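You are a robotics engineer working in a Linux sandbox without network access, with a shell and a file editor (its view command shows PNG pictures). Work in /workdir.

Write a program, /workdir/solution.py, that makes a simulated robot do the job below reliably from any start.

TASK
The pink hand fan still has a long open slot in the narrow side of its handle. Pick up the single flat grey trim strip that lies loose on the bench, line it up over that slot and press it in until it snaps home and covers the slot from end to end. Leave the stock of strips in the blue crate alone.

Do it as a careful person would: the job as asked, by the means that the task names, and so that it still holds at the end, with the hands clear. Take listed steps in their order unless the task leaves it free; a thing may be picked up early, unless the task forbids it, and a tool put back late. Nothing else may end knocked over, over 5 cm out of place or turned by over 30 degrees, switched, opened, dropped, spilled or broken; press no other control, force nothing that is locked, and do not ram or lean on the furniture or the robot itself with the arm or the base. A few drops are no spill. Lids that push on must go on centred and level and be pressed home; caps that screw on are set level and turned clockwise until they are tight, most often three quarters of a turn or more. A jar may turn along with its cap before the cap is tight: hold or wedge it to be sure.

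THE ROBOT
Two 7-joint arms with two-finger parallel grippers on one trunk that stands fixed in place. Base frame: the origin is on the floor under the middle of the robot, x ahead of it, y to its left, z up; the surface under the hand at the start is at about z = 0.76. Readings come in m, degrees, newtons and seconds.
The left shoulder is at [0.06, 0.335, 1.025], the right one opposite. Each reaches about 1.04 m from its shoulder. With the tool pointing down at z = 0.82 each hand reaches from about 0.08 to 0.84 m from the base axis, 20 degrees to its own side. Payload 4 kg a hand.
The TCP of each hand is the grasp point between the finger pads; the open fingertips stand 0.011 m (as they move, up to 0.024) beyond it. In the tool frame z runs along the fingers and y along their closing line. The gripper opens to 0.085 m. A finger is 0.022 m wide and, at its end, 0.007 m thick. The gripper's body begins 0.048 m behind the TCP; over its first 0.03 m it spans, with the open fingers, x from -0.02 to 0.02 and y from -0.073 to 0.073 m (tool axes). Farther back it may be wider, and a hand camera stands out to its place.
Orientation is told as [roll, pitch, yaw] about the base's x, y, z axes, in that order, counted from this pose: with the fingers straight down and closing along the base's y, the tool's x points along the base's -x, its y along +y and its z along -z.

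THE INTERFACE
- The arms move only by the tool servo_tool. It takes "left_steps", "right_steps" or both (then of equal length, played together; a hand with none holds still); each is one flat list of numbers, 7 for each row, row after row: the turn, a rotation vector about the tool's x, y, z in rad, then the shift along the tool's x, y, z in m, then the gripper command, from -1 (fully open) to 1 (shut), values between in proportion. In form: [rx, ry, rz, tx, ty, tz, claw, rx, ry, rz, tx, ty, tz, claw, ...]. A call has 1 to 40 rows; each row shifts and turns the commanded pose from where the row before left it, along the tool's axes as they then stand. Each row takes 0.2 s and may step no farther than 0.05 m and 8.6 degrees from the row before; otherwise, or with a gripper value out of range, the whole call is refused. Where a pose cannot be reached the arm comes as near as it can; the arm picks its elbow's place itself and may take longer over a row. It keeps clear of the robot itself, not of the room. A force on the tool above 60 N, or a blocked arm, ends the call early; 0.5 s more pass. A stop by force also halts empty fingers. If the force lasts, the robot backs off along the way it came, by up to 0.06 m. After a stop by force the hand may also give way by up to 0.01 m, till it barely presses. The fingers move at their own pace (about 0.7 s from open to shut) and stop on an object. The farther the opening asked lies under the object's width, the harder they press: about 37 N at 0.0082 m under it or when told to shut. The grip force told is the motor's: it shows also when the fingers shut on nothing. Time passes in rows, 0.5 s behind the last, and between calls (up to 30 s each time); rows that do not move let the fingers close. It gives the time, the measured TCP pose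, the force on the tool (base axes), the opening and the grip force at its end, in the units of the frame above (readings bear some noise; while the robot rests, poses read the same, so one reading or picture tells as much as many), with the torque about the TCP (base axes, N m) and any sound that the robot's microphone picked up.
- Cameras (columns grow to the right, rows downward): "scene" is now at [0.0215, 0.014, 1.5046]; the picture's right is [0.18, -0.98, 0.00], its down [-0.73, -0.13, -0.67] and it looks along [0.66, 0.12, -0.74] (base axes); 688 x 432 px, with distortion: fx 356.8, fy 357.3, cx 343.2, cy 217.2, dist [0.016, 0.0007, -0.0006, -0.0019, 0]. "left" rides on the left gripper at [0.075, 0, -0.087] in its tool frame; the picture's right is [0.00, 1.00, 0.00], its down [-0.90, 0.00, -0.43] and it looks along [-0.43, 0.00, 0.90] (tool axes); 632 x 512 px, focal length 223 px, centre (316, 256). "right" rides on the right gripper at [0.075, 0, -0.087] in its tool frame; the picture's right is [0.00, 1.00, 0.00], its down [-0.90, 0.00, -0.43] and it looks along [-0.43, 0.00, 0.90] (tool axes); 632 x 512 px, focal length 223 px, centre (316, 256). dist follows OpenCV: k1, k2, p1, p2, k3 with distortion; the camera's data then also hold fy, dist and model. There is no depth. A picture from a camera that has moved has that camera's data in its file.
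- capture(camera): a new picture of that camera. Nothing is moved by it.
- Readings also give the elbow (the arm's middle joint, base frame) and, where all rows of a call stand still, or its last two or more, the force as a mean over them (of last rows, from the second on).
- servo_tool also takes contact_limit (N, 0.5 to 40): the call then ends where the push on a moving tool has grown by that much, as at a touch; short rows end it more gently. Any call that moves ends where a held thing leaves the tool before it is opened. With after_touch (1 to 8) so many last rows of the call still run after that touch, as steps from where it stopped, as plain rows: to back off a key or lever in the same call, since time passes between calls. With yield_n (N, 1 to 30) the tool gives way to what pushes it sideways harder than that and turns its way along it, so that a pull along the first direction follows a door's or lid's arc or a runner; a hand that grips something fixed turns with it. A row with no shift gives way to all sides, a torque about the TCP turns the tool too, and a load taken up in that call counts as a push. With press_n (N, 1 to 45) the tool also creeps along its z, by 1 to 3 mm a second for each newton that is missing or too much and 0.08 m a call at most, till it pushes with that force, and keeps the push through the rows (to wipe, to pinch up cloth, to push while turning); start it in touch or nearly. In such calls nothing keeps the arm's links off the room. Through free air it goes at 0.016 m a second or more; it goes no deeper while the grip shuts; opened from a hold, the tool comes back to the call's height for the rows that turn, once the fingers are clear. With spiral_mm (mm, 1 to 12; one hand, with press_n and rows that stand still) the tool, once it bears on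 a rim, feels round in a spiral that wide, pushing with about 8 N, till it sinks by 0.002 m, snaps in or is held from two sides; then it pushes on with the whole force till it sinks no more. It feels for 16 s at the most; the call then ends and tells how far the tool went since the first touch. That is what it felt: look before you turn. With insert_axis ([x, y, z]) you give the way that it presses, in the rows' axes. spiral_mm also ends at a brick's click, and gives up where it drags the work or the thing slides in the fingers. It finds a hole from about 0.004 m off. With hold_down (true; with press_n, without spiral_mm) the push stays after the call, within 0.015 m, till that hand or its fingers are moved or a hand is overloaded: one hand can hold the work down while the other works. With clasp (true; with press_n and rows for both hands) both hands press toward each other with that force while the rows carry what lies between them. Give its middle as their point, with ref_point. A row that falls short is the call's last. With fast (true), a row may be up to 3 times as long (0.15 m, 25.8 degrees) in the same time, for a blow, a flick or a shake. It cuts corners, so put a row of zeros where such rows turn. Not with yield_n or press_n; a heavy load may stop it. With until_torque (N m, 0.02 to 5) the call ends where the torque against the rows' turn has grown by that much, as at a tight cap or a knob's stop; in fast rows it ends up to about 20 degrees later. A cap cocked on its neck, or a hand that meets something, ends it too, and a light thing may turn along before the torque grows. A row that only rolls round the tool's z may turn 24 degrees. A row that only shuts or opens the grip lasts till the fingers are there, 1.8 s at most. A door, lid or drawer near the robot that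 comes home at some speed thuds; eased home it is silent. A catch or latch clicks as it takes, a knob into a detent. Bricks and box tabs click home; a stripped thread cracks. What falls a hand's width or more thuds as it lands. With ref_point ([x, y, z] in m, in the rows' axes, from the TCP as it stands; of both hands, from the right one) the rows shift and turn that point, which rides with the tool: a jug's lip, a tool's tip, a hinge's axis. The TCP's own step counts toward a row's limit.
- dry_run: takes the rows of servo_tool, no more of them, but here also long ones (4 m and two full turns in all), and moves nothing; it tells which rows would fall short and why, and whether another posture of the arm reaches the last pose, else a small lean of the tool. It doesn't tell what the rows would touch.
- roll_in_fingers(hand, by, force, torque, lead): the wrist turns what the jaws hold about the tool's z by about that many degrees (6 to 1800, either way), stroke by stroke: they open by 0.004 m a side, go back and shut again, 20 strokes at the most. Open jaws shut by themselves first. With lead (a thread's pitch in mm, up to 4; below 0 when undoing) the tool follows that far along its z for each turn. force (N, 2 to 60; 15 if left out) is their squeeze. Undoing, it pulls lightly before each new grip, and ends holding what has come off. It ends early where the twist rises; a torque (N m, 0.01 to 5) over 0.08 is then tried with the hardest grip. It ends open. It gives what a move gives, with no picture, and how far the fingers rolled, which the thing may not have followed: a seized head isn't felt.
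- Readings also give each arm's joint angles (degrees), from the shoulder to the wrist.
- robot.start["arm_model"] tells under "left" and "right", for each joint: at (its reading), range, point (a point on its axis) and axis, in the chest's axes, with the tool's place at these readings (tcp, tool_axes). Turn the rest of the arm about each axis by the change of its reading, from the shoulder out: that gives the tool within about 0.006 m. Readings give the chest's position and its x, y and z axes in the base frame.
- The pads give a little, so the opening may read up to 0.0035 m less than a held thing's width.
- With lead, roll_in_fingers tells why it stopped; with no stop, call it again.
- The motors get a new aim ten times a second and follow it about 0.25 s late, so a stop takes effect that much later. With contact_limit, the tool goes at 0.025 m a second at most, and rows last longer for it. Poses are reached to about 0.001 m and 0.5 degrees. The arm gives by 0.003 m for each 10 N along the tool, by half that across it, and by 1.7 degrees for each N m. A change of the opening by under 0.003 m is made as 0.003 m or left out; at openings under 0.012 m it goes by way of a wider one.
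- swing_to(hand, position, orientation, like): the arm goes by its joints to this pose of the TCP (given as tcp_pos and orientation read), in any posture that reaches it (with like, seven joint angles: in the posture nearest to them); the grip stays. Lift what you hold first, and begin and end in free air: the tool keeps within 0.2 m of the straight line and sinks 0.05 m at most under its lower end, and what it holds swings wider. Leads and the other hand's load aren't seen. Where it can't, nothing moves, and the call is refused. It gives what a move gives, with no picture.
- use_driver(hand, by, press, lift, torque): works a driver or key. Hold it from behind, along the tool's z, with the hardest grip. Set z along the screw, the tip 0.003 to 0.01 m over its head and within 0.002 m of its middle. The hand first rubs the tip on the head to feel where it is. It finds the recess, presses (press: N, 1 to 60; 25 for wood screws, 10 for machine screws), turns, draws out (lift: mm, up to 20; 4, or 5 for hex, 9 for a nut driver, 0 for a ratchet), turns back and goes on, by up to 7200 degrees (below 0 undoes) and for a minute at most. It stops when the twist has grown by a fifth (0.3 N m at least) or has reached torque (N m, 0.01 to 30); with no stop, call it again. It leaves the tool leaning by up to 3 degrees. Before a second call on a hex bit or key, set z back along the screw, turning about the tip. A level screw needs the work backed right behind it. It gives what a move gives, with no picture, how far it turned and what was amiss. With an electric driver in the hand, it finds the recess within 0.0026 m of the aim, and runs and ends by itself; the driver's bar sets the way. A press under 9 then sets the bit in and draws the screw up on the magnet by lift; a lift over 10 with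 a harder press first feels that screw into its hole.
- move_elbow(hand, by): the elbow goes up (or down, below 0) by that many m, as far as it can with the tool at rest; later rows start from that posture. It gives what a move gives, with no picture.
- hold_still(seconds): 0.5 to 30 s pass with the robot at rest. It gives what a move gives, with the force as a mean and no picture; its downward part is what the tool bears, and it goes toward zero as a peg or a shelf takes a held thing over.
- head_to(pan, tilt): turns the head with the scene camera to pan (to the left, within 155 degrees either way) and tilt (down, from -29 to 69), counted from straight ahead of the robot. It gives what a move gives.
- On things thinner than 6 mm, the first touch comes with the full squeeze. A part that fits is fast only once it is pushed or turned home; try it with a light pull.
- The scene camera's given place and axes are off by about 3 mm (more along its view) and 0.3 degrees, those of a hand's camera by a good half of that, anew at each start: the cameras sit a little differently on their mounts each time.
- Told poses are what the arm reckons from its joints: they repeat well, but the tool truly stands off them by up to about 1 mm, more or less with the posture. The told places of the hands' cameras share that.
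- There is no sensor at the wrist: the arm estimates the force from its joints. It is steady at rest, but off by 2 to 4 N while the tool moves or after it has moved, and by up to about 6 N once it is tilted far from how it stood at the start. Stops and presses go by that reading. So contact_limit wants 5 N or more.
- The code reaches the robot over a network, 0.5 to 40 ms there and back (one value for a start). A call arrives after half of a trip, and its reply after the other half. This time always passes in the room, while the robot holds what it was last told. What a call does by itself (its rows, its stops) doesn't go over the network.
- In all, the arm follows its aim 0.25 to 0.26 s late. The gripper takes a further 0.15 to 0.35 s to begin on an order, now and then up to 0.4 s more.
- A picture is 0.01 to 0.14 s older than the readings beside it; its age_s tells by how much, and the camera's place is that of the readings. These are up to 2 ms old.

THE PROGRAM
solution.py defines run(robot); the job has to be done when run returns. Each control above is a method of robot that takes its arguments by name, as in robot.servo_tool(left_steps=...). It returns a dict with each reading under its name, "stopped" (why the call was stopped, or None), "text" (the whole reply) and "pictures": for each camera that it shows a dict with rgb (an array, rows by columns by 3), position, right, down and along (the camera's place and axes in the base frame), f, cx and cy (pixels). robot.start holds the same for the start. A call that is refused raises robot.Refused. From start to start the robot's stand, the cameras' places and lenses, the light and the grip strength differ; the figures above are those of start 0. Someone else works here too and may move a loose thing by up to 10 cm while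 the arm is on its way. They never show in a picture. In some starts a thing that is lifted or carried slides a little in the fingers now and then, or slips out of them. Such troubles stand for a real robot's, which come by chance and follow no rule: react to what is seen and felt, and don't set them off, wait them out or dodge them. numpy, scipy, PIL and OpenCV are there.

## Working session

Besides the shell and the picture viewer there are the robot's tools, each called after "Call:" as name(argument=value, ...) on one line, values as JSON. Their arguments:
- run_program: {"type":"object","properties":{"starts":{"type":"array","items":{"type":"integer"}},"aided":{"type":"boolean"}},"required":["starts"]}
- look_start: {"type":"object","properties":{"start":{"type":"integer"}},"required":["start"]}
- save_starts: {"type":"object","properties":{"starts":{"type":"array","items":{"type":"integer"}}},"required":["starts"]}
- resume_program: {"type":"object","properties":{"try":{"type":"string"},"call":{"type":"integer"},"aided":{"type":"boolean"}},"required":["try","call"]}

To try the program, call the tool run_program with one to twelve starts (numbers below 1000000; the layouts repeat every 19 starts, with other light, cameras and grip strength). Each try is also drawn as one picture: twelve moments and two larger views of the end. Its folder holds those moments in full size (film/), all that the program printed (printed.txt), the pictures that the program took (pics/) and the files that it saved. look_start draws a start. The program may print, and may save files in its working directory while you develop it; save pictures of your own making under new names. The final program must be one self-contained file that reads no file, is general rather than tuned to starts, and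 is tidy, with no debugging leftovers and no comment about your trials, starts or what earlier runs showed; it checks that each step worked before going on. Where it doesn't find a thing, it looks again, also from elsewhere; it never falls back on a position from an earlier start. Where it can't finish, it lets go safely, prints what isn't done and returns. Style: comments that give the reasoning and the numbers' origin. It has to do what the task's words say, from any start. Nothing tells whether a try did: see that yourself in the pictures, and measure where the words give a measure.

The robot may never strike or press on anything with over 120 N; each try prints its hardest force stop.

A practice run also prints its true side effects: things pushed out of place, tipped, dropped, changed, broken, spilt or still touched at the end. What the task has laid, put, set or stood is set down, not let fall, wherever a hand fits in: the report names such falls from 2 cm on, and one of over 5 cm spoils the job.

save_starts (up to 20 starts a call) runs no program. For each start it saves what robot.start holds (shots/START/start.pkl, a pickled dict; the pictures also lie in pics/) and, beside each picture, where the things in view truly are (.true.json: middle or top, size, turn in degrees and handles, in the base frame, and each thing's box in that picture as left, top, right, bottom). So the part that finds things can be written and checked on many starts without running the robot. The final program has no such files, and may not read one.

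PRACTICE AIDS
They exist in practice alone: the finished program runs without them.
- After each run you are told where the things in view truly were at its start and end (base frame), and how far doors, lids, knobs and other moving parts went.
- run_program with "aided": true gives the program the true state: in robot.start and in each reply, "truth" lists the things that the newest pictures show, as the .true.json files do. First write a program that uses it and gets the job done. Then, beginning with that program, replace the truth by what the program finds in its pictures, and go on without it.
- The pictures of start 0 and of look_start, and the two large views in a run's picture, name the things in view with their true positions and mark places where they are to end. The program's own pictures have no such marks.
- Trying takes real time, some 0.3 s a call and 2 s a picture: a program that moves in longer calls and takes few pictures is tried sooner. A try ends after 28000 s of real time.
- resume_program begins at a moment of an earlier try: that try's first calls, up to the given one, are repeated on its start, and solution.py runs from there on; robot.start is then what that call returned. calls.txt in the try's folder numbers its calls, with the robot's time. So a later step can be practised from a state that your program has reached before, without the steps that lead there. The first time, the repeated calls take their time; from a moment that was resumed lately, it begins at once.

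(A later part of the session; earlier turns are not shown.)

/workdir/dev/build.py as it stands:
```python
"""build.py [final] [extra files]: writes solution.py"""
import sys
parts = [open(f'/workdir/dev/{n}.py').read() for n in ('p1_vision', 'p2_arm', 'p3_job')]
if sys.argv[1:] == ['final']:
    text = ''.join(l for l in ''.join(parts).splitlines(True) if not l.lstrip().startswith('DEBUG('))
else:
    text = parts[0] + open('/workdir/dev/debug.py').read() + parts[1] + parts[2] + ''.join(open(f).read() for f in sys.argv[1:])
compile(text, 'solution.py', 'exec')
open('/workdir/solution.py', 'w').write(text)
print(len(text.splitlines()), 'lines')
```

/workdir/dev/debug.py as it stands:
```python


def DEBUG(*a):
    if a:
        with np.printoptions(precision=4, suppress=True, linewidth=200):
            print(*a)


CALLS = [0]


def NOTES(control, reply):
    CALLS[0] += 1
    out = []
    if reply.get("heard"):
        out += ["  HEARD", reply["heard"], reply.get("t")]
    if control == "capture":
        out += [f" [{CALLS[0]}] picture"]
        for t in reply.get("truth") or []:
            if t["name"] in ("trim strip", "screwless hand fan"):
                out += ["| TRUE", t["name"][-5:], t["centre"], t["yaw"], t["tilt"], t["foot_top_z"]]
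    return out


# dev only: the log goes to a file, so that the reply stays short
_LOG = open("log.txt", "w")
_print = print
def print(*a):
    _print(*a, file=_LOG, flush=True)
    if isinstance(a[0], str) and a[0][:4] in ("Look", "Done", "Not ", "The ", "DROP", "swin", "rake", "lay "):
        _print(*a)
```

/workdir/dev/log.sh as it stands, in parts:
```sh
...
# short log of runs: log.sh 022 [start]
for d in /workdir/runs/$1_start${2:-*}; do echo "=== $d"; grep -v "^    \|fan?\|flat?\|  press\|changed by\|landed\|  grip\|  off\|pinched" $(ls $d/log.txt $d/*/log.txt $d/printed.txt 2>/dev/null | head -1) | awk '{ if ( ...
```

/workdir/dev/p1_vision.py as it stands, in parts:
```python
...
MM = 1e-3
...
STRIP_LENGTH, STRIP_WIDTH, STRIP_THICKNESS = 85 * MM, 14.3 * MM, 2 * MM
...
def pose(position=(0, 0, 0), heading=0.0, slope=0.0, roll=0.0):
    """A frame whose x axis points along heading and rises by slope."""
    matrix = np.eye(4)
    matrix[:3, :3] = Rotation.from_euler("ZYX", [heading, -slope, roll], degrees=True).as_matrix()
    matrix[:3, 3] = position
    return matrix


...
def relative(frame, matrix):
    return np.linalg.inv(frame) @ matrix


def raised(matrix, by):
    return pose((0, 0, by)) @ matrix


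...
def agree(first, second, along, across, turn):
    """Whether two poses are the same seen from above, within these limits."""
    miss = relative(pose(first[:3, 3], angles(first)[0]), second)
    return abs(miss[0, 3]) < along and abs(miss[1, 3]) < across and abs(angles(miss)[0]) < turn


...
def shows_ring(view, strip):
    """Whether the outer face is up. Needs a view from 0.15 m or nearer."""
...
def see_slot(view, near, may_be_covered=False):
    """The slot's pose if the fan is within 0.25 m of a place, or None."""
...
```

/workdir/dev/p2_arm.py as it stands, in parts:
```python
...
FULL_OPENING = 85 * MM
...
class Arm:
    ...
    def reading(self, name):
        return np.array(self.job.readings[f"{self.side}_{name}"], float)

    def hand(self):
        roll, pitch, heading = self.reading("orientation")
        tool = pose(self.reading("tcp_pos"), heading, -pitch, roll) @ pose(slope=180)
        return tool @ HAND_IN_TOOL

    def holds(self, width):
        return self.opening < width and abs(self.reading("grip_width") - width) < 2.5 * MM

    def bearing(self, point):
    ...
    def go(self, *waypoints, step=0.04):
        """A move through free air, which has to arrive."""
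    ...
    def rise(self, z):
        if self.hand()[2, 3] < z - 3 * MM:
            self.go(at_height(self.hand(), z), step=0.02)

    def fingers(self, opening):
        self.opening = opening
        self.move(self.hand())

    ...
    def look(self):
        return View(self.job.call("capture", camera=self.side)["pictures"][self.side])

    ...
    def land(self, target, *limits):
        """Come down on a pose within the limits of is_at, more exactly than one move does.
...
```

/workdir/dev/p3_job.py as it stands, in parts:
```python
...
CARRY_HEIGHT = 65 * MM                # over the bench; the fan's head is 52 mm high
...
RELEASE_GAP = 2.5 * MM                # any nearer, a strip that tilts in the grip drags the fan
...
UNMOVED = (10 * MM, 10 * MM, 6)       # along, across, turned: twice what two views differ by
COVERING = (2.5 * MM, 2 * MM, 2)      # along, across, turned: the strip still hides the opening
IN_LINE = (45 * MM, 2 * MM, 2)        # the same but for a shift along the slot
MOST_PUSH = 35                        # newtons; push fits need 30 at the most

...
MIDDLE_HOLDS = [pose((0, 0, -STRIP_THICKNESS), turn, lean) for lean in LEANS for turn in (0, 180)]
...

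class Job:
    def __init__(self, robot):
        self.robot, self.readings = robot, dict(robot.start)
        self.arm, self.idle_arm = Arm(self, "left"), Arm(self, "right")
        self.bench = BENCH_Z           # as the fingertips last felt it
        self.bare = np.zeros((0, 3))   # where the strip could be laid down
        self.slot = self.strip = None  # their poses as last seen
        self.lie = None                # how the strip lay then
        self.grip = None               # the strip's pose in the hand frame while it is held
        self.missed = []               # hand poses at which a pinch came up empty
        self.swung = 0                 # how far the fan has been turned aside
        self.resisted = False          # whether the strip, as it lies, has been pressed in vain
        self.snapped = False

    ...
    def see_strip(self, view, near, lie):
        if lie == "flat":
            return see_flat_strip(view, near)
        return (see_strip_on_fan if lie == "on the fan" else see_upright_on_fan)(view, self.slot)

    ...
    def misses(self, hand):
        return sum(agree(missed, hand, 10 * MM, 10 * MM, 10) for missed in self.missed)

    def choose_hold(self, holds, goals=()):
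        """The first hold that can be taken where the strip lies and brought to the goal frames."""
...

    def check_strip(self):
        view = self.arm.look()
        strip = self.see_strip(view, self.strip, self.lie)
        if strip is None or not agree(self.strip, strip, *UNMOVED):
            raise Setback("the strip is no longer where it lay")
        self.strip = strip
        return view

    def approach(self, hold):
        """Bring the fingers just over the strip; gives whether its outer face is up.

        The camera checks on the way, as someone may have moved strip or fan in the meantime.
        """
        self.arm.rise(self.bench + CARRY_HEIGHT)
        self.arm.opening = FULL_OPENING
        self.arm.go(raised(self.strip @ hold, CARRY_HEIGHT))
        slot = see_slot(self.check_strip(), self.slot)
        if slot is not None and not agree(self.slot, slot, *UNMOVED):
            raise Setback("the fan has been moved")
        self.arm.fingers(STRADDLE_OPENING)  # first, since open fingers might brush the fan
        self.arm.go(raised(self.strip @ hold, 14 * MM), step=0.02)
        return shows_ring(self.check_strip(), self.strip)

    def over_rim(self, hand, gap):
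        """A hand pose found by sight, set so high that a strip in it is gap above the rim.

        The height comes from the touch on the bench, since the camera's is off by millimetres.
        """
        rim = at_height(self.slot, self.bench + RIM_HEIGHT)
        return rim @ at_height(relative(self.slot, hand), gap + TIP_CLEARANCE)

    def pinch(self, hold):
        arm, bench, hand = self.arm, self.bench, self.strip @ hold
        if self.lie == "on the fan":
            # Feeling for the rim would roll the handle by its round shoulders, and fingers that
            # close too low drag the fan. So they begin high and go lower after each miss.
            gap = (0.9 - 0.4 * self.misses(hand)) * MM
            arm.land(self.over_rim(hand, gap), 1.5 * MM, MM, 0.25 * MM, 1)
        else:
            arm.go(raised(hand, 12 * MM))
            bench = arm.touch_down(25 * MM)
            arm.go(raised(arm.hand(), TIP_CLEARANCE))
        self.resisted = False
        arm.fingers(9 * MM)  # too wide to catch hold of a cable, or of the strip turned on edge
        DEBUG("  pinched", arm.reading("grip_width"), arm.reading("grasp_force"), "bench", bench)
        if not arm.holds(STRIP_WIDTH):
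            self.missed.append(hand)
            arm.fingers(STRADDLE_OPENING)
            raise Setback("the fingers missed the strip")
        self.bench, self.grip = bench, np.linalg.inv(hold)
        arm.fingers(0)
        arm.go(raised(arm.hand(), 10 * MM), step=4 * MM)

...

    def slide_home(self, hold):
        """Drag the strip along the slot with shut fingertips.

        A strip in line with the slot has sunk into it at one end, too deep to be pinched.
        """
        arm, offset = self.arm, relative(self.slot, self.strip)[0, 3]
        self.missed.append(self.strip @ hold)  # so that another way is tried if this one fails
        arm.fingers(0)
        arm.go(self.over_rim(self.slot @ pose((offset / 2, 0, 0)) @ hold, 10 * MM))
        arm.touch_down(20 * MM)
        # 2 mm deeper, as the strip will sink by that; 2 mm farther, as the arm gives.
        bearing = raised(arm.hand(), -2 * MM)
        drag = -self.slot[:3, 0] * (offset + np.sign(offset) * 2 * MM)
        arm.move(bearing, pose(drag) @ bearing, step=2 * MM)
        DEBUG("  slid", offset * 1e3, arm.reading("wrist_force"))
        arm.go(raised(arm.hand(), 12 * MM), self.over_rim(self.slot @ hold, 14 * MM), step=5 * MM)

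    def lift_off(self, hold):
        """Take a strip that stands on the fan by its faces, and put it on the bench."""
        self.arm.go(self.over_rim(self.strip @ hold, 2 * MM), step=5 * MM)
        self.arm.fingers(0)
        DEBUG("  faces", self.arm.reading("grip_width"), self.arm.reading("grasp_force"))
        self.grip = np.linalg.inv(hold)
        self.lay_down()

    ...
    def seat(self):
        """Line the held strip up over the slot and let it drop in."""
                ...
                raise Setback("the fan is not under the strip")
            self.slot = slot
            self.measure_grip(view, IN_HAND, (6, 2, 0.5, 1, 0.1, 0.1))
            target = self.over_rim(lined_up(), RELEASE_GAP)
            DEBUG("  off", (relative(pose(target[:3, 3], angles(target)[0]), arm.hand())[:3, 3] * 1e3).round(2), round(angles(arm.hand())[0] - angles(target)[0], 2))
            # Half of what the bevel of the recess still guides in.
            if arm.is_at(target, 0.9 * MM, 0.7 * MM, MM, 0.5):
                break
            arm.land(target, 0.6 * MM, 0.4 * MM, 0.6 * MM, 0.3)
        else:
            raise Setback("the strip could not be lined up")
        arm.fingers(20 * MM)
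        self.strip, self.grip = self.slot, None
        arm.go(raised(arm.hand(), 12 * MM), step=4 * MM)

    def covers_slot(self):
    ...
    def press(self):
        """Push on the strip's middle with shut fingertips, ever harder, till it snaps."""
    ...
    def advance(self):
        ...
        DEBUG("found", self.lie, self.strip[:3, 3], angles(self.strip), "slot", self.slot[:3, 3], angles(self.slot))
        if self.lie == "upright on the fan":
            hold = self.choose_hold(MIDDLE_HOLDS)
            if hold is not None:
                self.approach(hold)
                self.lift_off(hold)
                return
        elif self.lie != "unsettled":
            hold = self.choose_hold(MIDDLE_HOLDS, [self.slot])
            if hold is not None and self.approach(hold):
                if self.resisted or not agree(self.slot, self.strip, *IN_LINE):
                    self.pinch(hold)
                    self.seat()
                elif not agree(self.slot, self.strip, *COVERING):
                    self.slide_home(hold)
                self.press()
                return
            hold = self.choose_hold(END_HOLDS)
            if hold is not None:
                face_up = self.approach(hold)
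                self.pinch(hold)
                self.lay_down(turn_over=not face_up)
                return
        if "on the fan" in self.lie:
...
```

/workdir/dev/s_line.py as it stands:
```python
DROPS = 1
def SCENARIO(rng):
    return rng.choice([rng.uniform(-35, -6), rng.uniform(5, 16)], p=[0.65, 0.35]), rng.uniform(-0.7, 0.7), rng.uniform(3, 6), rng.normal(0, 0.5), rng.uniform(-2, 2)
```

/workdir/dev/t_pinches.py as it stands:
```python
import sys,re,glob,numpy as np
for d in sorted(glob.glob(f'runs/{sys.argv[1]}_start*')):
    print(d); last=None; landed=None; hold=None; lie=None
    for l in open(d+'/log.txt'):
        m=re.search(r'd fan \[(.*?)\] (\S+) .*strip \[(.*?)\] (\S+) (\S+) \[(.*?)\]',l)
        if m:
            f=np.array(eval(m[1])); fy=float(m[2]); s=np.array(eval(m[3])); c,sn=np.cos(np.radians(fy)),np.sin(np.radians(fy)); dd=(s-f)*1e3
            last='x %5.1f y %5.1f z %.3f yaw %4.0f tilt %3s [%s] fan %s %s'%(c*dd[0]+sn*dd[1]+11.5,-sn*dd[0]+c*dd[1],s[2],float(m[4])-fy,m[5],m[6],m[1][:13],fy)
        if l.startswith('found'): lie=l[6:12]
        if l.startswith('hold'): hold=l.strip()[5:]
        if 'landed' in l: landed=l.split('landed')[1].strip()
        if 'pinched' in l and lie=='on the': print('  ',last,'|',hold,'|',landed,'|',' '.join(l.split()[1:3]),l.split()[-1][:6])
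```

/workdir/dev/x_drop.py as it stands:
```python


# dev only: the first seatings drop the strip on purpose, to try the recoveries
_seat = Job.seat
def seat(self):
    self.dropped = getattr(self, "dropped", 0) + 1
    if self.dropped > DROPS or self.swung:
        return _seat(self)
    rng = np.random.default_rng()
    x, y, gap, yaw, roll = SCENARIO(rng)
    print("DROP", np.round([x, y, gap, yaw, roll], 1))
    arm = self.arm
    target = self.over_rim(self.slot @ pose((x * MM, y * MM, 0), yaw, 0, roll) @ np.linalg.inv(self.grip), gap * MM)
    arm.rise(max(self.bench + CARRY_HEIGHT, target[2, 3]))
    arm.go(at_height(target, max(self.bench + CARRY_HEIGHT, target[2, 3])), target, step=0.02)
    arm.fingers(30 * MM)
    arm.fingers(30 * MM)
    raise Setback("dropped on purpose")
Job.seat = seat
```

```bash
cd /workdir && python3 - <<'E'
p='dev/p3_job.py'; s=open(p).read()
a=s.index('    def slide_home'); b=s.index('    def lift_off')
s=s[:a]+s[b:]
s=s.replace('''        arm.fingers(20 * MM)
        self.strip, self.grip = self.slot, None
        arm.go(raised(arm.hand(), 12 * MM), step=4 * MM)
''','''        self.release()

    def shift_home(self, hold):
        """Carry a strip that was in line with the slot the rest of the way along it."""
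        self.arm.land(self.over_rim(self.slot @ hold, RELEASE_GAP), *LANDED)
        self.release()
        self.arm.go(self.over_rim(self.slot @ pose((-hold[0, 3], 0, 0)) @ hold, 14 * MM))

    def release(self):
        self.arm.fingers(20 * MM)
        self.strip, self.grip = self.slot, None
        self.arm.go(raised(self.arm.hand(), 12 * MM), step=4 * MM)
''')
s=s.replace("arm.land(target, 0.6 * MM, 0.4 * MM, 0.6 * MM, 0.3)","arm.land(target, *LANDED)")
s=s.replace('''MOST_PUSH = 35 ''','''LANDED = (0.6 * MM, 0.4 * MM, 0.6 * MM, 0.3)  # along, across, up, turned: about the arm's best
MOST_PUSH = 35 ''')
a=s.index('            hold = self.choose_hold(MIDDLE_HOLDS, [self.slot])'); b=s.index('                self.press()')
s=s[:a]+'''            # A strip in line with the slot has sunk in at one end, and only the other stands proud.
            covering = agree(self.slot, self.strip, *COVERING)
            half_sunk = agree(self.slot, self.strip, *IN_LINE) and not covering
            along = 31 * MM * np.sign(relative(self.slot, self.strip)[0, 3]) if half_sunk else 0
            hold = self.choose_hold([pose((along, 0, 0)) @ hold for hold in MIDDLE_HOLDS], [self.slot])
            if hold is not None and self.approach(hold):
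                if half_sunk:
                    self.pinch(hold)
                    self.shift_home(hold)
                elif self.resisted or not covering:
                    self.pinch(hold)
                    self.seat()
'''+s[b:]
open(p,'w').write(s)
E
sed -i 's/p=\[0.65, 0.35\]/p=[0.5, 0.5]/; s/rng.uniform(-35, -6)/rng.uniform(-25, -4)/; s/rng.uniform(5, 16)/rng.uniform(4, 16)/' dev/s_line.py; python3 dev/build.py dev/x_drop.py dev/s_line.py
```

```text
1079 lines
```

Call:
run_program(starts=[0,1,2,5,10,12], aided=true)

```text
start 0: the program ran to its end; ended at 146 s after 88 calls; force stops 0; side effects: none; picture: runs/031_start0/film.png
truly, at the start (base frame, m): screwless hand fan middle [0.813, -0.079, 0.783], turned -18.0 degrees; trim strip middle [0.72, 0.05, 0.761], turned -90.0 degrees; charging cable middle [0.814, -0.17, 0.763]; red work block middle [0.85, -0.3, 0.775], turned -88.0 degrees
truly, at the end (base frame, m): screwless hand fan middle [0.813, -0.079, 0.783], turned -18.0 degrees
truly, parts that move: fan head turns from 0 (shut) to 80 (open) degrees: 0 at the start, 0 to 0 on the way, 0 at the end; fan button slides from 0 (shut) to 1 (open) mm: -0 at the start, -0 to -0 on the way, -0 at the end; driver bit turns from 0 (shut) to 360 (open) degrees: -0 at the start, -0 to -0 on the way, -0 at the end
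DROP [-17.5   0.4   5.1   0.2   0.9]
Looking again: dropped on purpose
Looking again: stopped in row 4 (left hand): the held thing left the tool; the commanded pose is now the measured one
Done: the strip has snapped home and covers the slot.

start 1: the program ran to its end; ended at 213 s after 121 calls; force stops 0; side effects: none; picture: runs/031_start1/film.png
truly, at the start (base frame, m): screwless hand fan middle [0.713, -0.079, 0.783], turned -18.0 degrees; charging cable middle [0.714, -0.17, 0.763]; trim strip middle [0.62, 0.05, 0.761], turned -90.0 degrees; red work block middle [0.75, -0.3, 0.775], turned -88.0 degrees; small screwdriver middle [0.791, -0.375, 0.764], turned -78.0 degrees; fan head middle [0.797, -0.106, 0.788], turned to 0.0 degrees (shut 0.0, open 80.0); driver bit middle [0.653, -0.511, 0.777], turned to -0.0 degrees (shut 0.0, open 360.0); charging plug middle [0.81, -0.171, 0.765], turned -91.0 degrees
truly, at the end (base frame, m): screwless hand fan middle [0.713, -0.079, 0.783], turned -18.0 degrees; driver bit middle [0.653, -0.511, 0.777], turned to -0.0 degrees (shut 0.0, open 360.0); small screw middle [0.658, -0.357, 0.761], turned 30.0 degrees
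truly, parts that move: fan head turns from 0 (shut) to 80 (open) degrees: 0 at the start, 0 to 0 on the way, 0 at the end; driver bit turns from 0 (shut) to 360 (open) degrees: -0 at the start, -0 to -0 on the way, -0 at the end; fan button slides from 0 (shut) to 1 (open) mm: -0 at the start, -0 to -0 on the way, -0 at the end
DROP [14.5  0.3  4.1 -0.4 -0.4]
Looking again: dropped on purpose
Looking again: the strip is no longer where it lay
Looking again: the strip is no longer where it lay
Looking again: the strip is no longer where it lay
Looking again: the strip is no longer where it lay
Looking again: the strip is no longer where it lay
Looking again: the strip is no longer where it lay
Done: the strip has snapped home and covers the slot.

start 2: the program ran to its end; ended at 103 s after 63 calls; force stops 0; side effects: none; picture: runs/031_start2/film.png
truly, at the start (base frame, m): screwless hand fan middle [0.763, -0.079, 0.783], turned -18.0 degrees; charging cable middle [0.764, -0.17, 0.763]; trim strip middle [0.67, 0.05, 0.761], turned -90.0 degrees; red work block middle [0.8, -0.3, 0.775], turned -88.0 degrees; fan head middle [0.847, -0.106, 0.788], turned to 0.0 degrees (shut 0.0, open 80.0); charging plug middle [0.86, -0.171, 0.765], turned -91.0 degrees; driver bit middle [0.703, -0.511, 0.777], turned to -0.0 degrees (shut 0.0, open 360.0)
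truly, at the end (base frame, m): screwless hand fan middle [0.763, -0.079, 0.783], turned -18.0 degrees; driver bit middle [0.703, -0.511, 0.777], turned to -0.0 degrees (shut 0.0, open 360.0); small screw middle [0.708, -0.357, 0.761], turned 30.0 degrees
truly, parts that move: fan head turns from 0 (shut) to 80 (open) degrees: 0 at the start, 0 to 0 on the way, 0 at the end; driver bit turns from 0 (shut) to 360 (open) degrees: -0 at the start, -0 to -0 on the way, -0 at the end; fan button slides from 0 (shut) to 1 (open) mm: -0 at the start, -0 to -0 on the way, -0 at the end
DROP [ 9.4 -0.2  5.3  0.   0.7]
Looking again: dropped on purpose
Done: the strip has snapped home and covers the slot.

start 5: the program ran to its end; ended at 226 s after 128 calls; force stops 0; side effects: none; picture: runs/031_start5/film.png
truly, at the start (base frame, m): screwless hand fan middle [0.763, -0.079, 0.783], turned -18.0 degrees; trim strip middle [0.67, 0.05, 0.761], turned -90.0 degrees; charging cable middle [0.764, -0.17, 0.763]; red work block middle [0.8, -0.3, 0.775], turned -88.0 degrees; driver bit middle [0.703, -0.511, 0.777], turned to -0.0 degrees (shut 0.0, open 360.0); small screwdriver middle [0.841, -0.375, 0.764], turned -78.0 degrees
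truly, at the end (base frame, m): screwless hand fan middle [0.781, -0.042, 0.783], turned -38.0 degrees; driver bit middle [0.703, -0.511, 0.777], turned to -0.0 degrees (shut 0.0, open 360.0)
truly, parts that move: driver bit turns from 0 (shut) to 360 (open) degrees: -0 at the start, -0 to -0 on the way, -0 at the end; fan head turns from 0 (shut) to 80 (open) degrees: 0 at the start, 0 to 0.9 on the way, 0.9 at the end; fan button slides from 0 (shut) to 1 (open) mm: -0 at the start, -0 to -0 on the way, -0 at the end
DROP [-10.4  -0.    4.2   0.2   0.1]
Looking again: dropped on purpose
Looking again: the strip lies askew on the slot
swing -21.0
lay down True [0.53   0.09   0.7699]
Done: the strip has snapped home and covers the slot.

start 10: the program ran to its end; ended at 479 s after 261 calls; force stops 0; side effects: none; picture: runs/031_start10/film.png
truly, at the start (base frame, m): screwless hand fan middle [0.713, -0.079, 0.783], turned -18.0 degrees; trim strip middle [0.62, 0.05, 0.761], turned -90.0 degrees
truly, at the end (base frame, m): screwless hand fan middle [0.713, -0.079, 0.783], turned -18.0 degrees; driver bit middle [0.653, -0.511, 0.777], turned to -0.0 degrees (shut 0.0, open 360.0)
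truly, parts that move: driver bit turns from 0 (shut) to 360 (open) degrees: -0 at the start, -0 to -0 on the way, -0 at the end; fan head turns from 0 (shut) to 80 (open) degrees: 0 at the start, 0 to 0 on the way, 0 at the end; fan button slides from 0 (shut) to 1 (open) mm: -0 at the start, -0 to -0 on the way, -0 at the end
DROP [12.  -0.4  4.   0.3 -1.2]
Looking again: dropped on purpose
Looking again: the strip is no longer where it lay
Looking again: the strip is no longer where it lay
Looking again: the strip is no longer where it lay
Looking again: the strip is no longer where it lay
Looking again: the strip is no longer where it lay
Looking again: the strip is no longer where it lay
Looking again: the strip is no longer where it lay
Looking again: the strip is no longer where it lay
Looking again: the strip is no longer where it lay
Looking again: the strip is no longer where it lay
Looking again: the strip is no longer where it lay
Looking again: the strip is no longer where it lay
Looking again: the strip is no longer where it lay
Looking again: the strip is no longer where it lay
Looking again: the strip is no longer where it lay
Looking again: the strip is no longer where it lay
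Looking again: the strip is no longer where it lay
Looking again: the strip is no longer where it lay
Looking again: the strip is no longer where it lay
Looking again: the strip is no longer where it lay
Looking again: the strip is no longer where it lay
Looking again: the strip is no longer where it lay
Looking again: the strip is no longer where it lay
Not done: the strip is not pressed into the slot, because it did not snap in within 24 rounds

start 12: the program ran to its end; ended at 110 s after 67 calls; force stops 0; side effects: none; picture: runs/031_start12/film.png
truly, at the start (base frame, m): screwless hand fan middle [0.813, -0.079, 0.783], turned -18.0 degrees; trim strip middle [0.72, 0.05, 0.761], turned -90.0 degrees; charging cable middle [0.814, -0.17, 0.763]
truly, at the end (base frame, m): screwless hand fan middle [0.815, -0.08, 0.783], turned -17.0 degrees
truly, parts that move: fan head turns from 0 (shut) to 80 (open) degrees: 0 at the start, 0 to 0.1 on the way, 0.1 at the end; fan button slides from 0 (shut) to 1 (open) mm: -0 at the start, -0 to -0 on the way, -0 at the end; driver bit turns from 0 (shut) to 360 (open) degrees: -0 at the start, -0 to -0 on the way, -0 at the end
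DROP [-18.   -0.6   3.1  -0.    1.6]
Looking again: dropped on purpose
Done: the strip has snapped home and covers the slot.
```

```bash
cd /workdir && cat > dev/log2.sh <<'E'
#!/bin/bash
# log2.sh RUN START : log with landing lines
grep -v "^    \|  fan?\|flat?\|on fan?\|  press\|changed by\|  grip\|  off\|unwi" /workdir/runs/$1_start$2/log.txt | awk '{ if ($0 ~ /picture/) { t=$0; sub(/^ \[[0-9]+\] picture/,"",t); if (t!=last && t ~ /strip/) print; last=t } else print }' | cut -c1-170
E
chmod +x dev/log2.sh; dev/log2.sh 031 0 | sed -n 5,40p; echo; dev/log2.sh 031 5 | sed -n 5,26p; echo;  dev/log2.sh 031 12 | sed -n 5,26p; echo; sed -n 28,62p runs/031_start10/log.txt | cut -c1-150
```

```text
DROP [-17.5   0.4   5.1   0.2   0.9]
Looking again: dropped on purpose
 [27] picture | TRUE d fan [0.813, -0.079, 0.783] -18.0 3 [0.76, 0.806] | TRUE strip [0.786, -0.066, 0.803] -18.0 3 [0.799, 0.806]
found on the fan [ 0.786  -0.0655  0.7984] [-18.098    3.1639  -0.1176] slot [ 0.8023 -0.0737  0.7976] [-17.9539   3.1951  -0.1142]
hold left [-0. 32.  0.]
  landed [ 0.03  0.05 -0.6 ] -0.42
  landed [-0.51  0.88  1.26] -0.22
  landed [ 0.39 -0.18  0.71] -0.12
  landed [0.22 0.03 0.24] 0.28
  pinched 0.0144 17.4 bench 0.7598297249761605
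 [44] picture | TRUE d fan [0.813, -0.079, 0.783] -18.0 3 [0.76, 0.806] | TRUE strip [0.697, -0.04, 0.826] -17.0 8 [0.823, 0.83]
  stopped: stopped in row 4 (left hand): the held thing left the tool; the commanded pose is now the measured o [ 0.7413 -0.0549  0.8094]
Looking again: stopped in row 4 (left hand): the held thing left the tool; the commanded pose is now the measured one
 [48] picture | TRUE d fan [0.813, -0.079, 0.783] -18.0 3 [0.76, 0.806] | TRUE strip [0.716, -0.052, 0.761] -17.0 0 [0.76, 0.762]
found flat [ 0.716  -0.0511  0.7567] [-16.8119  -0.0273  -0.005 ] slot [ 0.8026 -0.0737  0.7972] [-17.9703   3.2029   0.0228]
hold left [ 0. 32. -0.]
  pinched 0.0144 21.3 bench 0.7601178577840616
 [65] picture | TRUE d fan [0.813, -0.079, 0.783] -18.0 3 [0.76, 0.806] | TRUE strip [0.698, -0.04, 0.827] -18.0 4 [0.824, 0.831]
 [67] picture | TRUE d fan [0.813, -0.079, 0.783] -18.0 3 [0.76, 0.806] | TRUE strip [0.802, -0.074, 0.811] -18.0 3 [0.808, 0.814]
  landed [ 1.08 -1.    0.97] 0.15
  landed [-0.12 -0.37  0.35] 0.25
 [70] picture | TRUE d fan [0.813, -0.079, 0.783] -18.0 3 [0.76, 0.806] | TRUE strip [0.802, -0.075, 0.807] -18.0 3 [0.805, 0.81]
 [74] picture | TRUE d fan [0.813, -0.079, 0.783] -18.0 3 [0.76, 0.806] | TRUE strip [0.802, -0.075, 0.802] -18.0 3 [0.799, 0.806]
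  covers (array([-0.09, -0.2 ,  1.87]), array([0.46, 0.21, 0.03]))
  HEARD snap 136.4
 [87] picture | TRUE d fan [0.813, -0.079, 0.783] -18.0 3 [0.76, 0.806] | TRUE strip [0.802, -0.075, 0.801] -18.0 3 [0.798, 0.805]
  covers (array([-0.19, -0.01,  0.61]), array([0.12, 0.1 , 0.02]))
Done: the strip has snapped home and covers the slot.

DROP [-10.4  -0.    4.2   0.2   0.1]
Looking again: dropped on purpose
 [27] picture | TRUE d fan [0.763, -0.079, 0.783] -18.0 3 [0.76, 0.806] | TRUE strip [0.741, -0.072, 0.802] -18.0 1 [0.8, 0.804]
found on the fan [ 0.7418 -0.0715  0.8   ] [-17.5117   3.1415  -0.1579] slot [ 0.7535 -0.0744  0.7984] [-17.8672   3.2053  -0.1185]
hold left [ 0. 32.  0.]
  landed [0.74 0.1  0.36] 0.01
  landed [ 0.41 -0.48 -0.04] 0.01
  pinched 0.0136 21.8 bench 0.7599060926848983
  stopped: stopped in row 1 (left hand): the held thing left the tool; the commanded pose is now the measured o [ 0.7116 -0.0625  0.8022]
  landed [ 1.03  0.01 -0.31] -0.41
  landed [-0.1   0.32 -0.11] 0.09
 [46] picture | TRUE d fan [0.763, -0.079, 0.783] -17.0 3 [0.76, 0.806] | TRUE strip [0.727, -0.097, 0.761] -11.0 180 [0.76, 0.762]
  covers False
Looking again: the strip lies askew on the slot
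found flat [ 0.7281 -0.0972  0.7602] [-10.9228  -0.057   -0.015 ] slot [ 0.7541 -0.0757  0.799 ] [-16.8169   3.2048  -0.041 ]
hold left None
hold left None
swing -21.0
 [60] picture | TRUE d fan [0.781, -0.042, 0.783] -38.0 3 [0.76, 0.806] | TRUE strip [0.727, -0.097, 0.761] -11.0 180 [0.76, 0.762]
found flat [ 0.7275 -0.098   0.7604] [-10.864   -0.0339  -0.009 ] slot [ 0.7737 -0.0359  0.8002] [-37.5369   3.2008   0.0742]
hold left [ 0. 32.  0.]
hold left [ 0. 50. -0.]

DROP [-18.   -0.6   3.1  -0.    1.6]
Looking again: dropped on purpose
 [27] picture | TRUE d fan [0.813, -0.079, 0.783] -18.0 3 [0.76, 0.806] | TRUE strip [0.787, -0.068, 0.803] -18.0 3 [0.799, 0.806]
found on the fan [ 0.7894 -0.0656  0.7996] [-18.4241   3.2736  -0.0999] slot [ 0.8047 -0.073   0.7974] [-18.011    3.2196  -0.1107]
hold left [-0. 32. -0.]
  landed [-0.08  0.33  0.31] -0.3
  landed [0.27 0.24 0.11] -0.3
  pinched 0.0144 16.4 bench 0.7598060926848983
 [42] picture | TRUE d fan [0.813, -0.079, 0.783] -18.0 3 [0.76, 0.806] | TRUE strip [0.697, -0.039, 0.826] -16.0 3 [0.822, 0.829]
 [44] picture | TRUE d fan [0.813, -0.079, 0.783] -18.0 3 [0.76, 0.806] | TRUE strip [0.802, -0.075, 0.81] -18.0 1 [0.808, 0.812]
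  landed [ 0.03 -0.86  0.23] 0.02
  landed [0.4  0.34 1.19] 0.12
  landed [ 0.32 -0.32  0.09] 0.12
 [48] picture | TRUE d fan [0.814, -0.079, 0.783] -18.0 3 [0.76, 0.806] | TRUE strip [0.803, -0.076, 0.805] -18.0 1 [0.803, 0.807]
  landed [-0.11  0.18 -0.51] -0.21
 [50] picture | TRUE d fan [0.814, -0.079, 0.783] -18.0 3 [0.76, 0.806] | TRUE strip [0.804, -0.076, 0.805] -18.0 2 [0.802, 0.807]
 [54] picture | TRUE d fan [0.815, -0.08, 0.783] -18.0 3 [0.76, 0.806] | TRUE strip [0.804, -0.076, 0.802] -17.0 3 [0.799, 0.806]
  covers (array([-0.6 ,  0.05,  0.87]), array([0.3 , 0.09, 0.02]))
  HEARD snap 100.0
 [66] picture | TRUE d fan [0.815, -0.08, 0.783] -17.0 3 [0.76, 0.806] | TRUE strip [0.804, -0.077, 0.801] -17.0 3 [0.798, 0.805]
  covers (array([-0.09, -0.02,  1.02]), array([0.39, 0.11, 0.  ]))
Done: the strip has snapped home and covers the slot.

 [27] picture | TRUE d fan [0.713, -0.079, 0.783] -18.0 3 [0.76, 0.806] | TRUE strip [0.714, -0.079, 0.803] -17.0 5 [0.798, 0.809]
  fan? 0.85 [ 0.7029 -0.0726  0.8024] -19.999999999999993
    fit 120 red 0.44 [-8.78  1.88 10.97 -0.38  0.02  0.    0.22]
    fit 152 grey 0.97 [ 2.42 -0.84 -0.5   2.14 -0.    0.    0.1 ]
 [29] picture | TRUE d fan [0.713, -0.079, 0.783] -18.0 3 [0.76, 0.806] | TRUE strip [0.714, -0.079, 0.803] -17.0 5 [0.798, 0.809]
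  flat? 0.49 [ 0.7172 -0.0808  0.762 ] 164.0
    fit 132 grey 0.26 [-0.16  1.18  3.56  4.42  0.03  0.01  0.79]
    cutout [-1.  4.]
  flat? 0.43 [ 0.8282 -0.0838  0.762 ] 160.0
    fit 132 grey 0.42 [ -7.22  -0.97 -16.43   4.03   0.24   0.03   0.04]
    cutout [0. 0.]
  flat? 0.41 [0.7172 0.0482 0.762 ] 116.00000000000001
    fit 132 grey 0.62 [ 0.91 -1.96 -5.09 -0.43  0.08  0.01 -1.55]
    cutout [-2.  1.]
  on fan? strip_t 0.87 [ 0.7169 -0.0783  0.8016] -17.857672325026005
    fit 132 bluish 0.95 [-0.21  0.11  0.67  0.57  0.08  0.01  0.3 ]
    cutout [52.  1.]
found on the fan [ 0.7167 -0.0781  0.803 ] [-17.2825   3.2748  -0.1382] slot [ 0.7049 -0.0743  0.7996] [-17.8577   3.1956  -0.1195]
hold left [-0. 32. -0.]
 [31] picture | TRUE d fan [0.713, -0.079, 0.783] -18.0 3 [0.76, 0.806] | TRUE strip [0.714, -0.079, 0.803] -17.0 5 [0.798, 0.809]
  on fan? strip_t 0.86 [ 0.7179 -0.0783  0.8016] -17.857672325026005
    fit 132 bluish 0.96 [-1.35  0.24 -0.71  0.55  0.18 -0.02  0.13]
    cutout [52. -0.]
  fan? 0.81 [ 0.7049 -0.0723  0.8024] -19.999999999999993
    fit 120 red 0.43 [ 0.51 -0.8   0.57 -0.08 -0.    0.    0.14]
  fan? 0.55 [ 0.8949 -0.1303  0.8024] 165.0
    fit 120 red 0.5 [ 5.56 -3.05  5.2   6.9  -0.04  0.02  1.1 ]
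 [34] picture | TRUE d fan [0.713, -0.079, 0.783] -18.0 3 [0.76, 0.806] | TRUE strip [0.714, -0.079, 0.803] -17.0 5 [0.798, 0.809]
  on fan? strip_t 0.73 [ 0.7169 -0.0783  0.8016] -17.857672325026005
    fit 132 bluish 0.76 [-1.11  0.02 -0.09  0.63 -0.01 -0.    0.32]
    cutout [50. 73.]
Looking again: the strip is no longer where it lay
  unwind [ -8.4   6.1   6.   98.4  -0.8  75.6 114.7] [-16.4   5.7  -3.   99.    0.1  75.  113.3]
 [37] picture | TRUE d fan [0.713, -0.079, 0.783] -18.0 3 [0.76, 0.806] | TRUE strip [0.714, -0.079, 0.803] -17.0 5 [0.798, 0.809]
  fan? 0.84 [ 0.7009 -0.0723  0.8024] -19.999999999999993
```

```bash
cd /workdir && cat runs/02[4-9]*/log.txt runs/03*/log.txt 2>/dev/null | grep "pinched" | awk '{print $2}' | sort | uniq -c | tr '\n' ';'; echo; for r in 028 029 031; do python3 dev/t_pinches.py $r; done | cut -c1-200
```

```text
      1 0.0;      1 0.0025;      1 0.0028;      1 0.0043;      1 0.0048;      1 0.0052;      1 0.0053;      1 0.006;      1 0.0062;      1 0.0073;      1 0.0076;      3 0.008;      1 0.0081;      1 0.0082;      1 0.0086;      4 0.0087;      7 0.0088;      1 0.009;      2 0.0092;      1 0.0094;      2 0.0095;      1 0.0096;      1 0.0097;      1 0.0099;      2 0.01;      1 0.0104;      1 0.0128;      2 0.0136;      1 0.0137;      1 0.014;      6 0.0143;    105 0.0144;     37 0.0145;      2 0.0148;
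runs/028_start0
   x   2.3 y  -7.2 z 0.804 yaw  -22 tilt   3 [0.8, 0.808] fan 0.813, -0.079 -18.0 | left [-0. 32.  0.] | [ 0.37 -0.34  0.54] 0.06 | 0.0144 37.1 0.7597
   x   7.0 y  10.2 z 0.804 yaw   16 tilt   3 [0.801, 0.808] fan 0.809, -0.116 3.0 | right [ 0. 32.  0.] | [ 0.45  0.22 -0.14] -0.08 | 0.0148 36.9 0.7597
runs/028_start1
   x  -2.7 y   4.9 z 0.804 yaw  -29 tilt   3 [0.8, 0.807] fan 0.713, -0.079 -18.0 | left [-0. 32.  0.] | [ 0.07 -0.16 -0.24] 0.12 | 0.014 37.9 0.7607
   x -33.2 y -11.4 z 0.802 yaw   15 tilt   3 [0.798, 0.806] fan 0.713, -0.078 -18.0 | left [-0. 32.  0.] | [0.13 0.33 0.28] -0.22 | 0.0 29.6 0.7607
runs/028_start10
   x -12.5 y   2.7 z 0.803 yaw    8 tilt   3 [0.799, 0.807] fan 0.713, -0.079 -18.0 | left [ 0. 32. -0.] | [-0.   -0.38 -0.1 ] -0.01 | 0.0025 37.3 0.7597
runs/028_start12
   x   6.1 y   0.5 z 0.804 yaw   22 tilt   3 [0.8, 0.808] fan 0.814, -0.074 -17.0 | left [ 0. 38. -0.] | [ 0.   -0.27  0.18] 0.07 | 0.0144 35.5 0.7596
runs/028_start2
runs/028_start5
runs/029_start0
   x  -1.4 y   7.4 z 0.804 yaw    9 tilt   3 [0.8, 0.807] fan 0.813, -0.079 -18.0 | left [ 0. 32. -0.] | [-0.16  0.32 -0.07] 0.18 | 0.0144 17.8 0.7599
   x  -4.6 y  -2.1 z 0.804 yaw   -8 tilt   3 [0.8, 0.807] fan 0.813, -0.079 -18.0 | left [ 0. 32. -0.] | [ 0.14 -0.48 -0.22] 0.01 | 0.0144 17.3 0.7599
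   x   7.4 y   6.0 z 0.804 yaw    5 tilt   3 [0.801, 0.808] fan 0.813, -0.079 -18.0 | left [ 0. 32. -0.] | [ 0.03 -0.11  0.03] -0.07 | 0.0128 15.9 0.7599
   x   7.4 y  -0.3 z 0.803 yaw    0 tilt   5 [0.798, 0.808] fan 0.813, -0.079 -18.0 | left [-0. 32. -0.] | [-0.63  0.66 -0.09] -0.04 | 0.008 0.1 0.7599
   x   8.0 y   1.0 z 0.803 yaw    0 tilt   5 [0.798, 0.808] fan 0.813, -0.079 -18.0 | left [-0. 32. -0.] | [ 0.69  0.39 -0.25] 0.05 | 0.006 3.1 0.7599
   x   8.0 y   1.0 z 0.803 yaw   -1 tilt   5 [0.798, 0.808] fan 0.813, -0.078 -18.0 | left [-0. 32.  0.] | [ 0.06  0.26 -0.02] 0.05 | 0.0088 0.2 0.7599
   x   7.1 y   0.6 z 0.803 yaw    1 tilt   5 [0.798, 0.808] fan 0.813, -0.078 -19.0 | left [-0. 50.  0.] | [ 0.47  0.05 -0.25] -0.4 | 0.0088 0.1 0.7599
   x   7.1 y   0.6 z 0.803 yaw    1 tilt   5 [0.798, 0.808] fan 0.813, -0.078 -19.0 | left [ 0. 50.  0.] | [-0.19  0.44  0.19] -0.39 | 0.01 0.0 0.7599
   x   7.1 y   0.6 z 0.803 yaw    1 tilt   5 [0.798, 0.808] fan 0.813, -0.078 -19.0 | left [ 0. 50.  0.] | [-0.71 -0.12 -0.19] 0.15 | 0.008 0.0 0.7599
   x   7.5 y   0.2 z 0.803 yaw   -1 tilt   5 [0.798, 0.808] fan 0.809, -0.114 3.0 | left [ 0. 38. -0.] | [0.02 0.01 0.02] 0.77 | 0.0028 0.1 0.7599
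   x   6.5 y  -0.8 z 0.803 yaw    0 tilt   5 [0.798, 0.808] fan 0.809, -0.114 2.0 | left [-0. 38.  0.] | [-0.28  0.77 -0.22] -0.13 | 0.0104 0.6 0.7599
   x   6.5 y   0.3 z 0.803 yaw    0 tilt   5 [0.798, 0.808] fan 0.809, -0.115 3.0 | left [-0. 38.  0.] | [-0.04  0.49 -0.22] -0.04 | 0.0052 0.6 0.7599
   x   6.5 y   0.2 z 0.803 yaw    0 tilt   5 [0.798, 0.808] fan 0.808, -0.113 2.0 | left [ 0. 50. -0.] | [0.3  0.96 0.12] -0.5 | 0.0088 0.0 0.7599
   x   6.5 y   0.2 z 0.803 yaw    0 tilt   5 [0.798, 0.808] fan 0.808, -0.113 2.0 | left [ 0. 50.  0.] | [0.71 0.17 0.68] 0.27 | 0.0088 0.0 0.7599
   x   6.5 y   0.2 z 0.803 yaw    0 tilt   5 [0.798, 0.808] fan 0.808, -0.113 2.0 | left [-0. 50.  0.] | [ 0.02 -0.43 -0.15] -0.26 | 0.0092 0.2 0.7599
runs/029_start1
   x   6.7 y  -1.5 z 0.804 yaw    1 tilt   3 [0.801, 0.808] fan 0.713, -0.079 -18.0 | left [-0. 32. -0.] | [-0.37  0.09 -0.24] 0.39 | 0.0145 23.5 0.7604
   x -19.8 y  -3.9 z 0.803 yaw    8 tilt   3 [0.799, 0.806] fan 0.713, -0.079 -18.0 | left [ 0. 32. -0.] | [-0.09  0.37 -0.13] 0.3 | 0.0073 0.1 0.7604
   x -20.1 y   0.2 z 0.802 yaw    0 tilt   1 [0.8, 0.804] fan 0.713, -0.079 -18.0 | left [ 0. 32. -0.] | [ 0.04 -0.79  0.14] -0.05 | 0.0053 0.1 0.7604
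   x -18.3 y  -1.3 z 0.802 yaw    0 tilt   1 [0.8, 0.804] fan 0.711, -0.082 -16.0 | left [-0. 32. -0.] | [ 0.37 -0.11 -0.18] -0.01 | 0.01 0.1 0.7604
   x -17.4 y   0.5 z 0.802 yaw    0 tilt   1 [0.8, 0.804] fan 0.709, -0.085 -13.0 | left [-0. 50. -0.] | [-0.32 -0.59  0.07] -0.24 | 0.0145 21.5 0.7604
   x  -3.8 y  -0.5 z 0.803 yaw    0 tilt  11 [0.8, 0.807] fan 0.709, -0.085 -13.0 | left [-0. 32.  0.] | [ 0.3  -0.27 -0.03] 0.29 | 0.0088 0.0 0.7604
   x  -3.0 y   0.7 z 0.802 yaw   -1 tilt   2 [0.8, 0.805] fan 0.709, -0.085 -13.0 | left [-0. 32. -0.] | [0.48 0.43 0.56] 0.22 | 0.0095 0.1 0.7604
runs/029_start10
   x -12.8 y   3.7 z 0.803 yaw    2 tilt   3 [0.799, 0.807] fan 0.713, -0.079 -18.0 | left [ 0. 32.  0.] | [0.15 0.29 0.03] -0.09 | 0.0143 27.1 0.7597
   x -22.6 y   4.7 z 0.802 yaw   -8 tilt   3 [0.799, 0.806] fan 0.713, -0.079 -18.0 | left [-0. 32. -0.] | [ 0.01  0.32 -0.05] -0.26 | 0.0143 26.5 0.7597
   x  -6.5 y  -2.7 z 0.803 yaw    4 tilt   3 [0.8, 0.807] fan 0.713, -0.079 -18.0 | left [ 0. 32. -0.] | [-0.68  0.15  0.12] 0.04 | 0.0087 1.7 0.7597
   x  -6.5 y   0.5 z 0.803 yaw    2 tilt  11 [0.8, 0.807] fan 0.713, -0.079 -18.0 | left [ 0. 32.  0.] | [0.15 0.41 0.25] 0.1 | 0.0087 0.1 0.7597
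   x  -6.5 y   0.5 z 0.802 yaw    0 tilt   1 [0.8, 0.804] fan 0.713, -0.079 -18.0 | left [ 0. 32. -0.] | [-0.57  0.06 -0.2 ] 0.03 | 0.0136 23.7 0.7597
runs/029_start12
   x   3.3 y  -0.6 z 0.804 yaw    1 tilt   4 [0.8, 0.808] fan 0.813, -0.079 -18.0 | left [ 0. 32.  0.] | [ 0.05  0.91 -0.11] -0.02 | 0.0137 20.9 0.7598
   x   3.9 y   0.4 z 0.803 yaw    0 tilt   5 [0.798, 0.808] fan 0.813, -0.075 -20.0 | left [ 0. 32. -0.] | [-0.26  0.48 -0.14] -0.01 | 0.009 0.2 0.7598
   x   3.9 y   0.4 z 0.803 yaw    0 tilt   5 [0.798, 0.808] fan 0.813, -0.075 -20.0 | left [-0. 32.  0.] | [-0.42 -0.37 -0.15] -0.17 | 0.0043 0.1 0.7598
   x   3.0 y   0.1 z 0.803 yaw   -1 tilt   5 [0.798, 0.808] fan 0.813, -0.075 -20.0 | left [ 0. 32.  0.] | [ 0.58  0.91 -0.03] -0.11 | 0.0144 18.2 0.7598
   x  -6.3 y  -4.0 z 0.803 yaw    2 tilt   3 [0.8, 0.807] fan 0.814, -0.072 -22.0 | left [-0. 32.  0.] | [-0.52  0.36  0.02] -0.37 | 0.0144 21.3 0.7598
   x -19.1 y  -1.6 z 0.803 yaw   -2 tilt   3 [0.799, 0.806] fan 0.814, -0.072 -22.0 | left [ 0. 32.  0.] | [ 0.11 -0.29 -0.12] -0.34 | 0.0082 0.1 0.7598
   x -18.6 y  -0.3 z 0.802 yaw    0 tilt   1 [0.8, 0.804] fan 0.814, -0.072 -22.0 | left [ 0. 32.  0.] | [-0.46 -0.32  0.08] 0.16 | 0.0148 21.3 0.7598
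   x   1.4 y   3.3 z 0.803 yaw    6 tilt  10 [0.798, 0.809] fan 0.814, -0.07, -23.0 | left [ 0. 32.  0.] | [ 0.14  0.31 -0.09] -0.1 | 0.0144 18.5 0.7598
runs/029_start2
   x -24.2 y   6.3 z 0.802 yaw   -4 tilt   3 [0.799, 0.806] fan 0.763, -0.079 -18.0 | left [ 0. 32. -0.] | [ 0.27 -0.09  0.02] -0.18 | 0.0144 17.7 0.7598
   x -20.7 y   2.1 z 0.803 yaw    1 tilt   3 [0.799, 0.806] fan 0.763, -0.079 -18.0 | left [-0. 32.  0.] | [ 0.42 -0.13  0.56] 0.21 | 0.0062 0.0 0.7598
   x -21.1 y  -0.1 z 0.803 yaw    4 tilt   3 [0.799, 0.806] fan 0.763, -0.079 -18.0 | left [ 0. 32.  0.] | [-0.26 -0.13 -0.18] -0.42 | 0.0144 17.2 0.7598
   x -21.1 y  -3.2 z 0.803 yaw    4 tilt   3 [0.799, 0.806] fan 0.763, -0.079 -18.0 | left [-0. 32.  0.] | [-0.48 -0.18  0.  ] 0.14 | 0.0144 17.7 0.7598
   x   8.1 y   4.2 z 0.804 yaw   10 tilt   3 [0.801, 0.808] fan 0.762, -0.08, -17.0 | left [-0. 32. -0.] | [-0.22  0.29 -0.1 ] -0.04 | 0.0144 17.6 0.7598
runs/029_start5
   x  -1.4 y   4.2 z 0.804 yaw   17 tilt   3 [0.8, 0.807] fan 0.763, -0.079 -18.0 | left [-0. 32. -0.] | [ 0.45 -0.59 -0.16] 0.49 | 0.0144 22.7 0.7598
   x -20.4 y   1.2 z 0.803 yaw  -11 tilt   3 [0.799, 0.806] fan 0.763, -0.079 -18.0 | left [-0. 32.  0.] | [ 0.16 -0.76 -0.1 ] 0.19 | 0.0144 28.8 0.7598
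   x -18.5 y   1.8 z 0.803 yaw    0 tilt   3 [0.799, 0.806] fan 0.763, -0.079 -18.0 | left [-0. 32. -0.] | [0.23 0.81 0.08] 0.06 | 0.0088 0.1 0.7598
   x -18.9 y  -0.4 z 0.802 yaw    0 tilt   1 [0.8, 0.804] fan 0.763, -0.079 -18.0 | left [ 0. 32. -0.] | [0.16 0.37 0.05] 0.59 | 0.0099 0.1 0.7598
   x -17.6 y  -0.5 z 0.802 yaw    0 tilt   1 [0.8, 0.804] fan 0.762, -0.08, -17.0 | left [ 0. 32. -0.] | [0.22 0.28 0.01] -0.26 | 0.0048 5.9 0.7598
runs/031_start0
   x -18.2 y   4.0 z 0.803 yaw    0 tilt   3 [0.799, 0.806] fan 0.813, -0.079 -18.0 | left [-0. 32.  0.] | [0.22 0.03 0.24] 0.28 | 0.0144 17.4 0.7598
runs/031_start1
   x  13.7 y  -0.3 z 0.803 yaw    0 tilt   5 [0.798, 0.809] fan 0.713, -0.079 -18.0 | left [-0. 32.  0.] | [ 0.32 -0.28  0.  ] -0.28 | 0.0145 23.2 0.7603
runs/031_start10
runs/031_start12
   x -16.6 y   2.4 z 0.803 yaw    0 tilt   3 [0.799, 0.806] fan 0.813, -0.079 -18.0 | left [-0. 32. -0.] | [0.27 0.24 0.11] -0.3 | 0.0144 16.4 0.7598
runs/031_start2
   x   9.3 y   0.3 z 0.803 yaw    1 tilt   5 [0.798, 0.808] fan 0.763, -0.079 -18.0 | left [-0. 32. -0.] | [0.23 0.07 0.08] 0.18 | 0.0144 18.8 0.7599
runs/031_start5
   x -11.6 y  -0.1 z 0.802 yaw    0 tilt   1 [0.8, 0.804] fan 0.763, -0.079 -18.0 | left [ 0. 32.  0.] | [ 0.41 -0.48 -0.04] 0.01 | 0.0136 21.8 0.7599
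```

```bash
cd /workdir && python3 - <<'E'
p='dev/p3_job.py'; s=open(p).read()
s=s.replace('''    def check_strip(self):
        view = self.arm.look()
        strip = self.see_strip(view, self.strip, self.lie)
        if strip is None or not agree(self.strip, strip, *UNMOVED):
''','''    def check_strip(self, hold):
        view = self.arm.look()
        strip = self.see_strip(view, self.strip, self.lie)
        if strip is None or not agree(self.strip, strip, *UNMOVED):
            self.missed.append(self.strip @ hold)  # it may be this view that is at fault
''')
s=s.replace('''        self.arm.rise(self.bench + CARRY_HEIGHT)
        self.arm.opening = FULL_OPENING
        self.arm.go(raised(self.strip @ hold, CARRY_HEIGHT))
        slot = see_slot(self.check_strip(), self.slot)
''','''        over = hold if self.lie == "flat" else centred(hold)  # where the gripper hides neither end
        self.arm.rise(self.bench + CARRY_HEIGHT)
        self.arm.opening = FULL_OPENING
        self.arm.go(raised(self.strip @ over, CARRY_HEIGHT))
        slot = see_slot(self.check_strip(hold), self.slot)
''')
s=s.replace('''        self.arm.go(raised(self.strip @ hold, 14 * MM), step=0.02)
        return shows_ring(self.check_strip(), self.strip)''','''        self.arm.go(raised(self.strip @ over, 14 * MM), step=0.02)
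        return shows_ring(self.check_strip(hold), self.strip)''')
s=s.replace('''self.slot @ pose((-hold[0, 3], 0, 0)) @ hold, 14 * MM''','''self.slot @ centred(hold), 14 * MM''')
s=s.replace('''

class Job:''','''

def centred(hold):
    return pose((-hold[0, 3], 0, 0)) @ hold


class Job:''')
s=s.replace('''gap = (0.9 - 0.4 * self.misses(hand)) * MM''','''gap = (0.6 - 0.3 * self.misses(hand)) * MM''')
s=s.replace('''        if not arm.holds(STRIP_WIDTH):
            self.missed.append(hand)''','''        # Caught only by its bevel, as may happen on the fan, it reads narrow and would spring out.
        if not arm.holds(STRIP_WIDTH, 0.5 * MM if self.lie == "on the fan" else 2.5 * MM):
            self.missed.append(hand)''')
s=s.replace('''self.missed = []               # hand poses at which a pinch came up empty''','''self.missed = []               # hand poses at which a pinch has failed''')
open(p,'w').write(s)
p='dev/p2_arm.py'; s=open(p).read()
s=s.replace('''    def holds(self, width):
        return self.opening < width and abs(self.reading("grip_width") - width) < 2.5 * MM
''','''    def holds(self, width, give=2.5 * MM):
        return self.opening < width and -give < self.reading("grip_width") - width < 2.5 * MM
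''')
open(p,'w').write(s)
E
cat > dev/s_line.py <<'E'
DROPS = 2
def SCENARIO(rng):
    return rng.choice([rng.uniform(-14, -4), rng.uniform(4, 16)]), rng.uniform(-0.7, 0.7), rng.uniform(3, 6), rng.normal(0, 0.5), rng.uniform(-2, 2)
E
python3 dev/build.py dev/x_drop.py dev/s_line.py
```

```text
1086 lines
```

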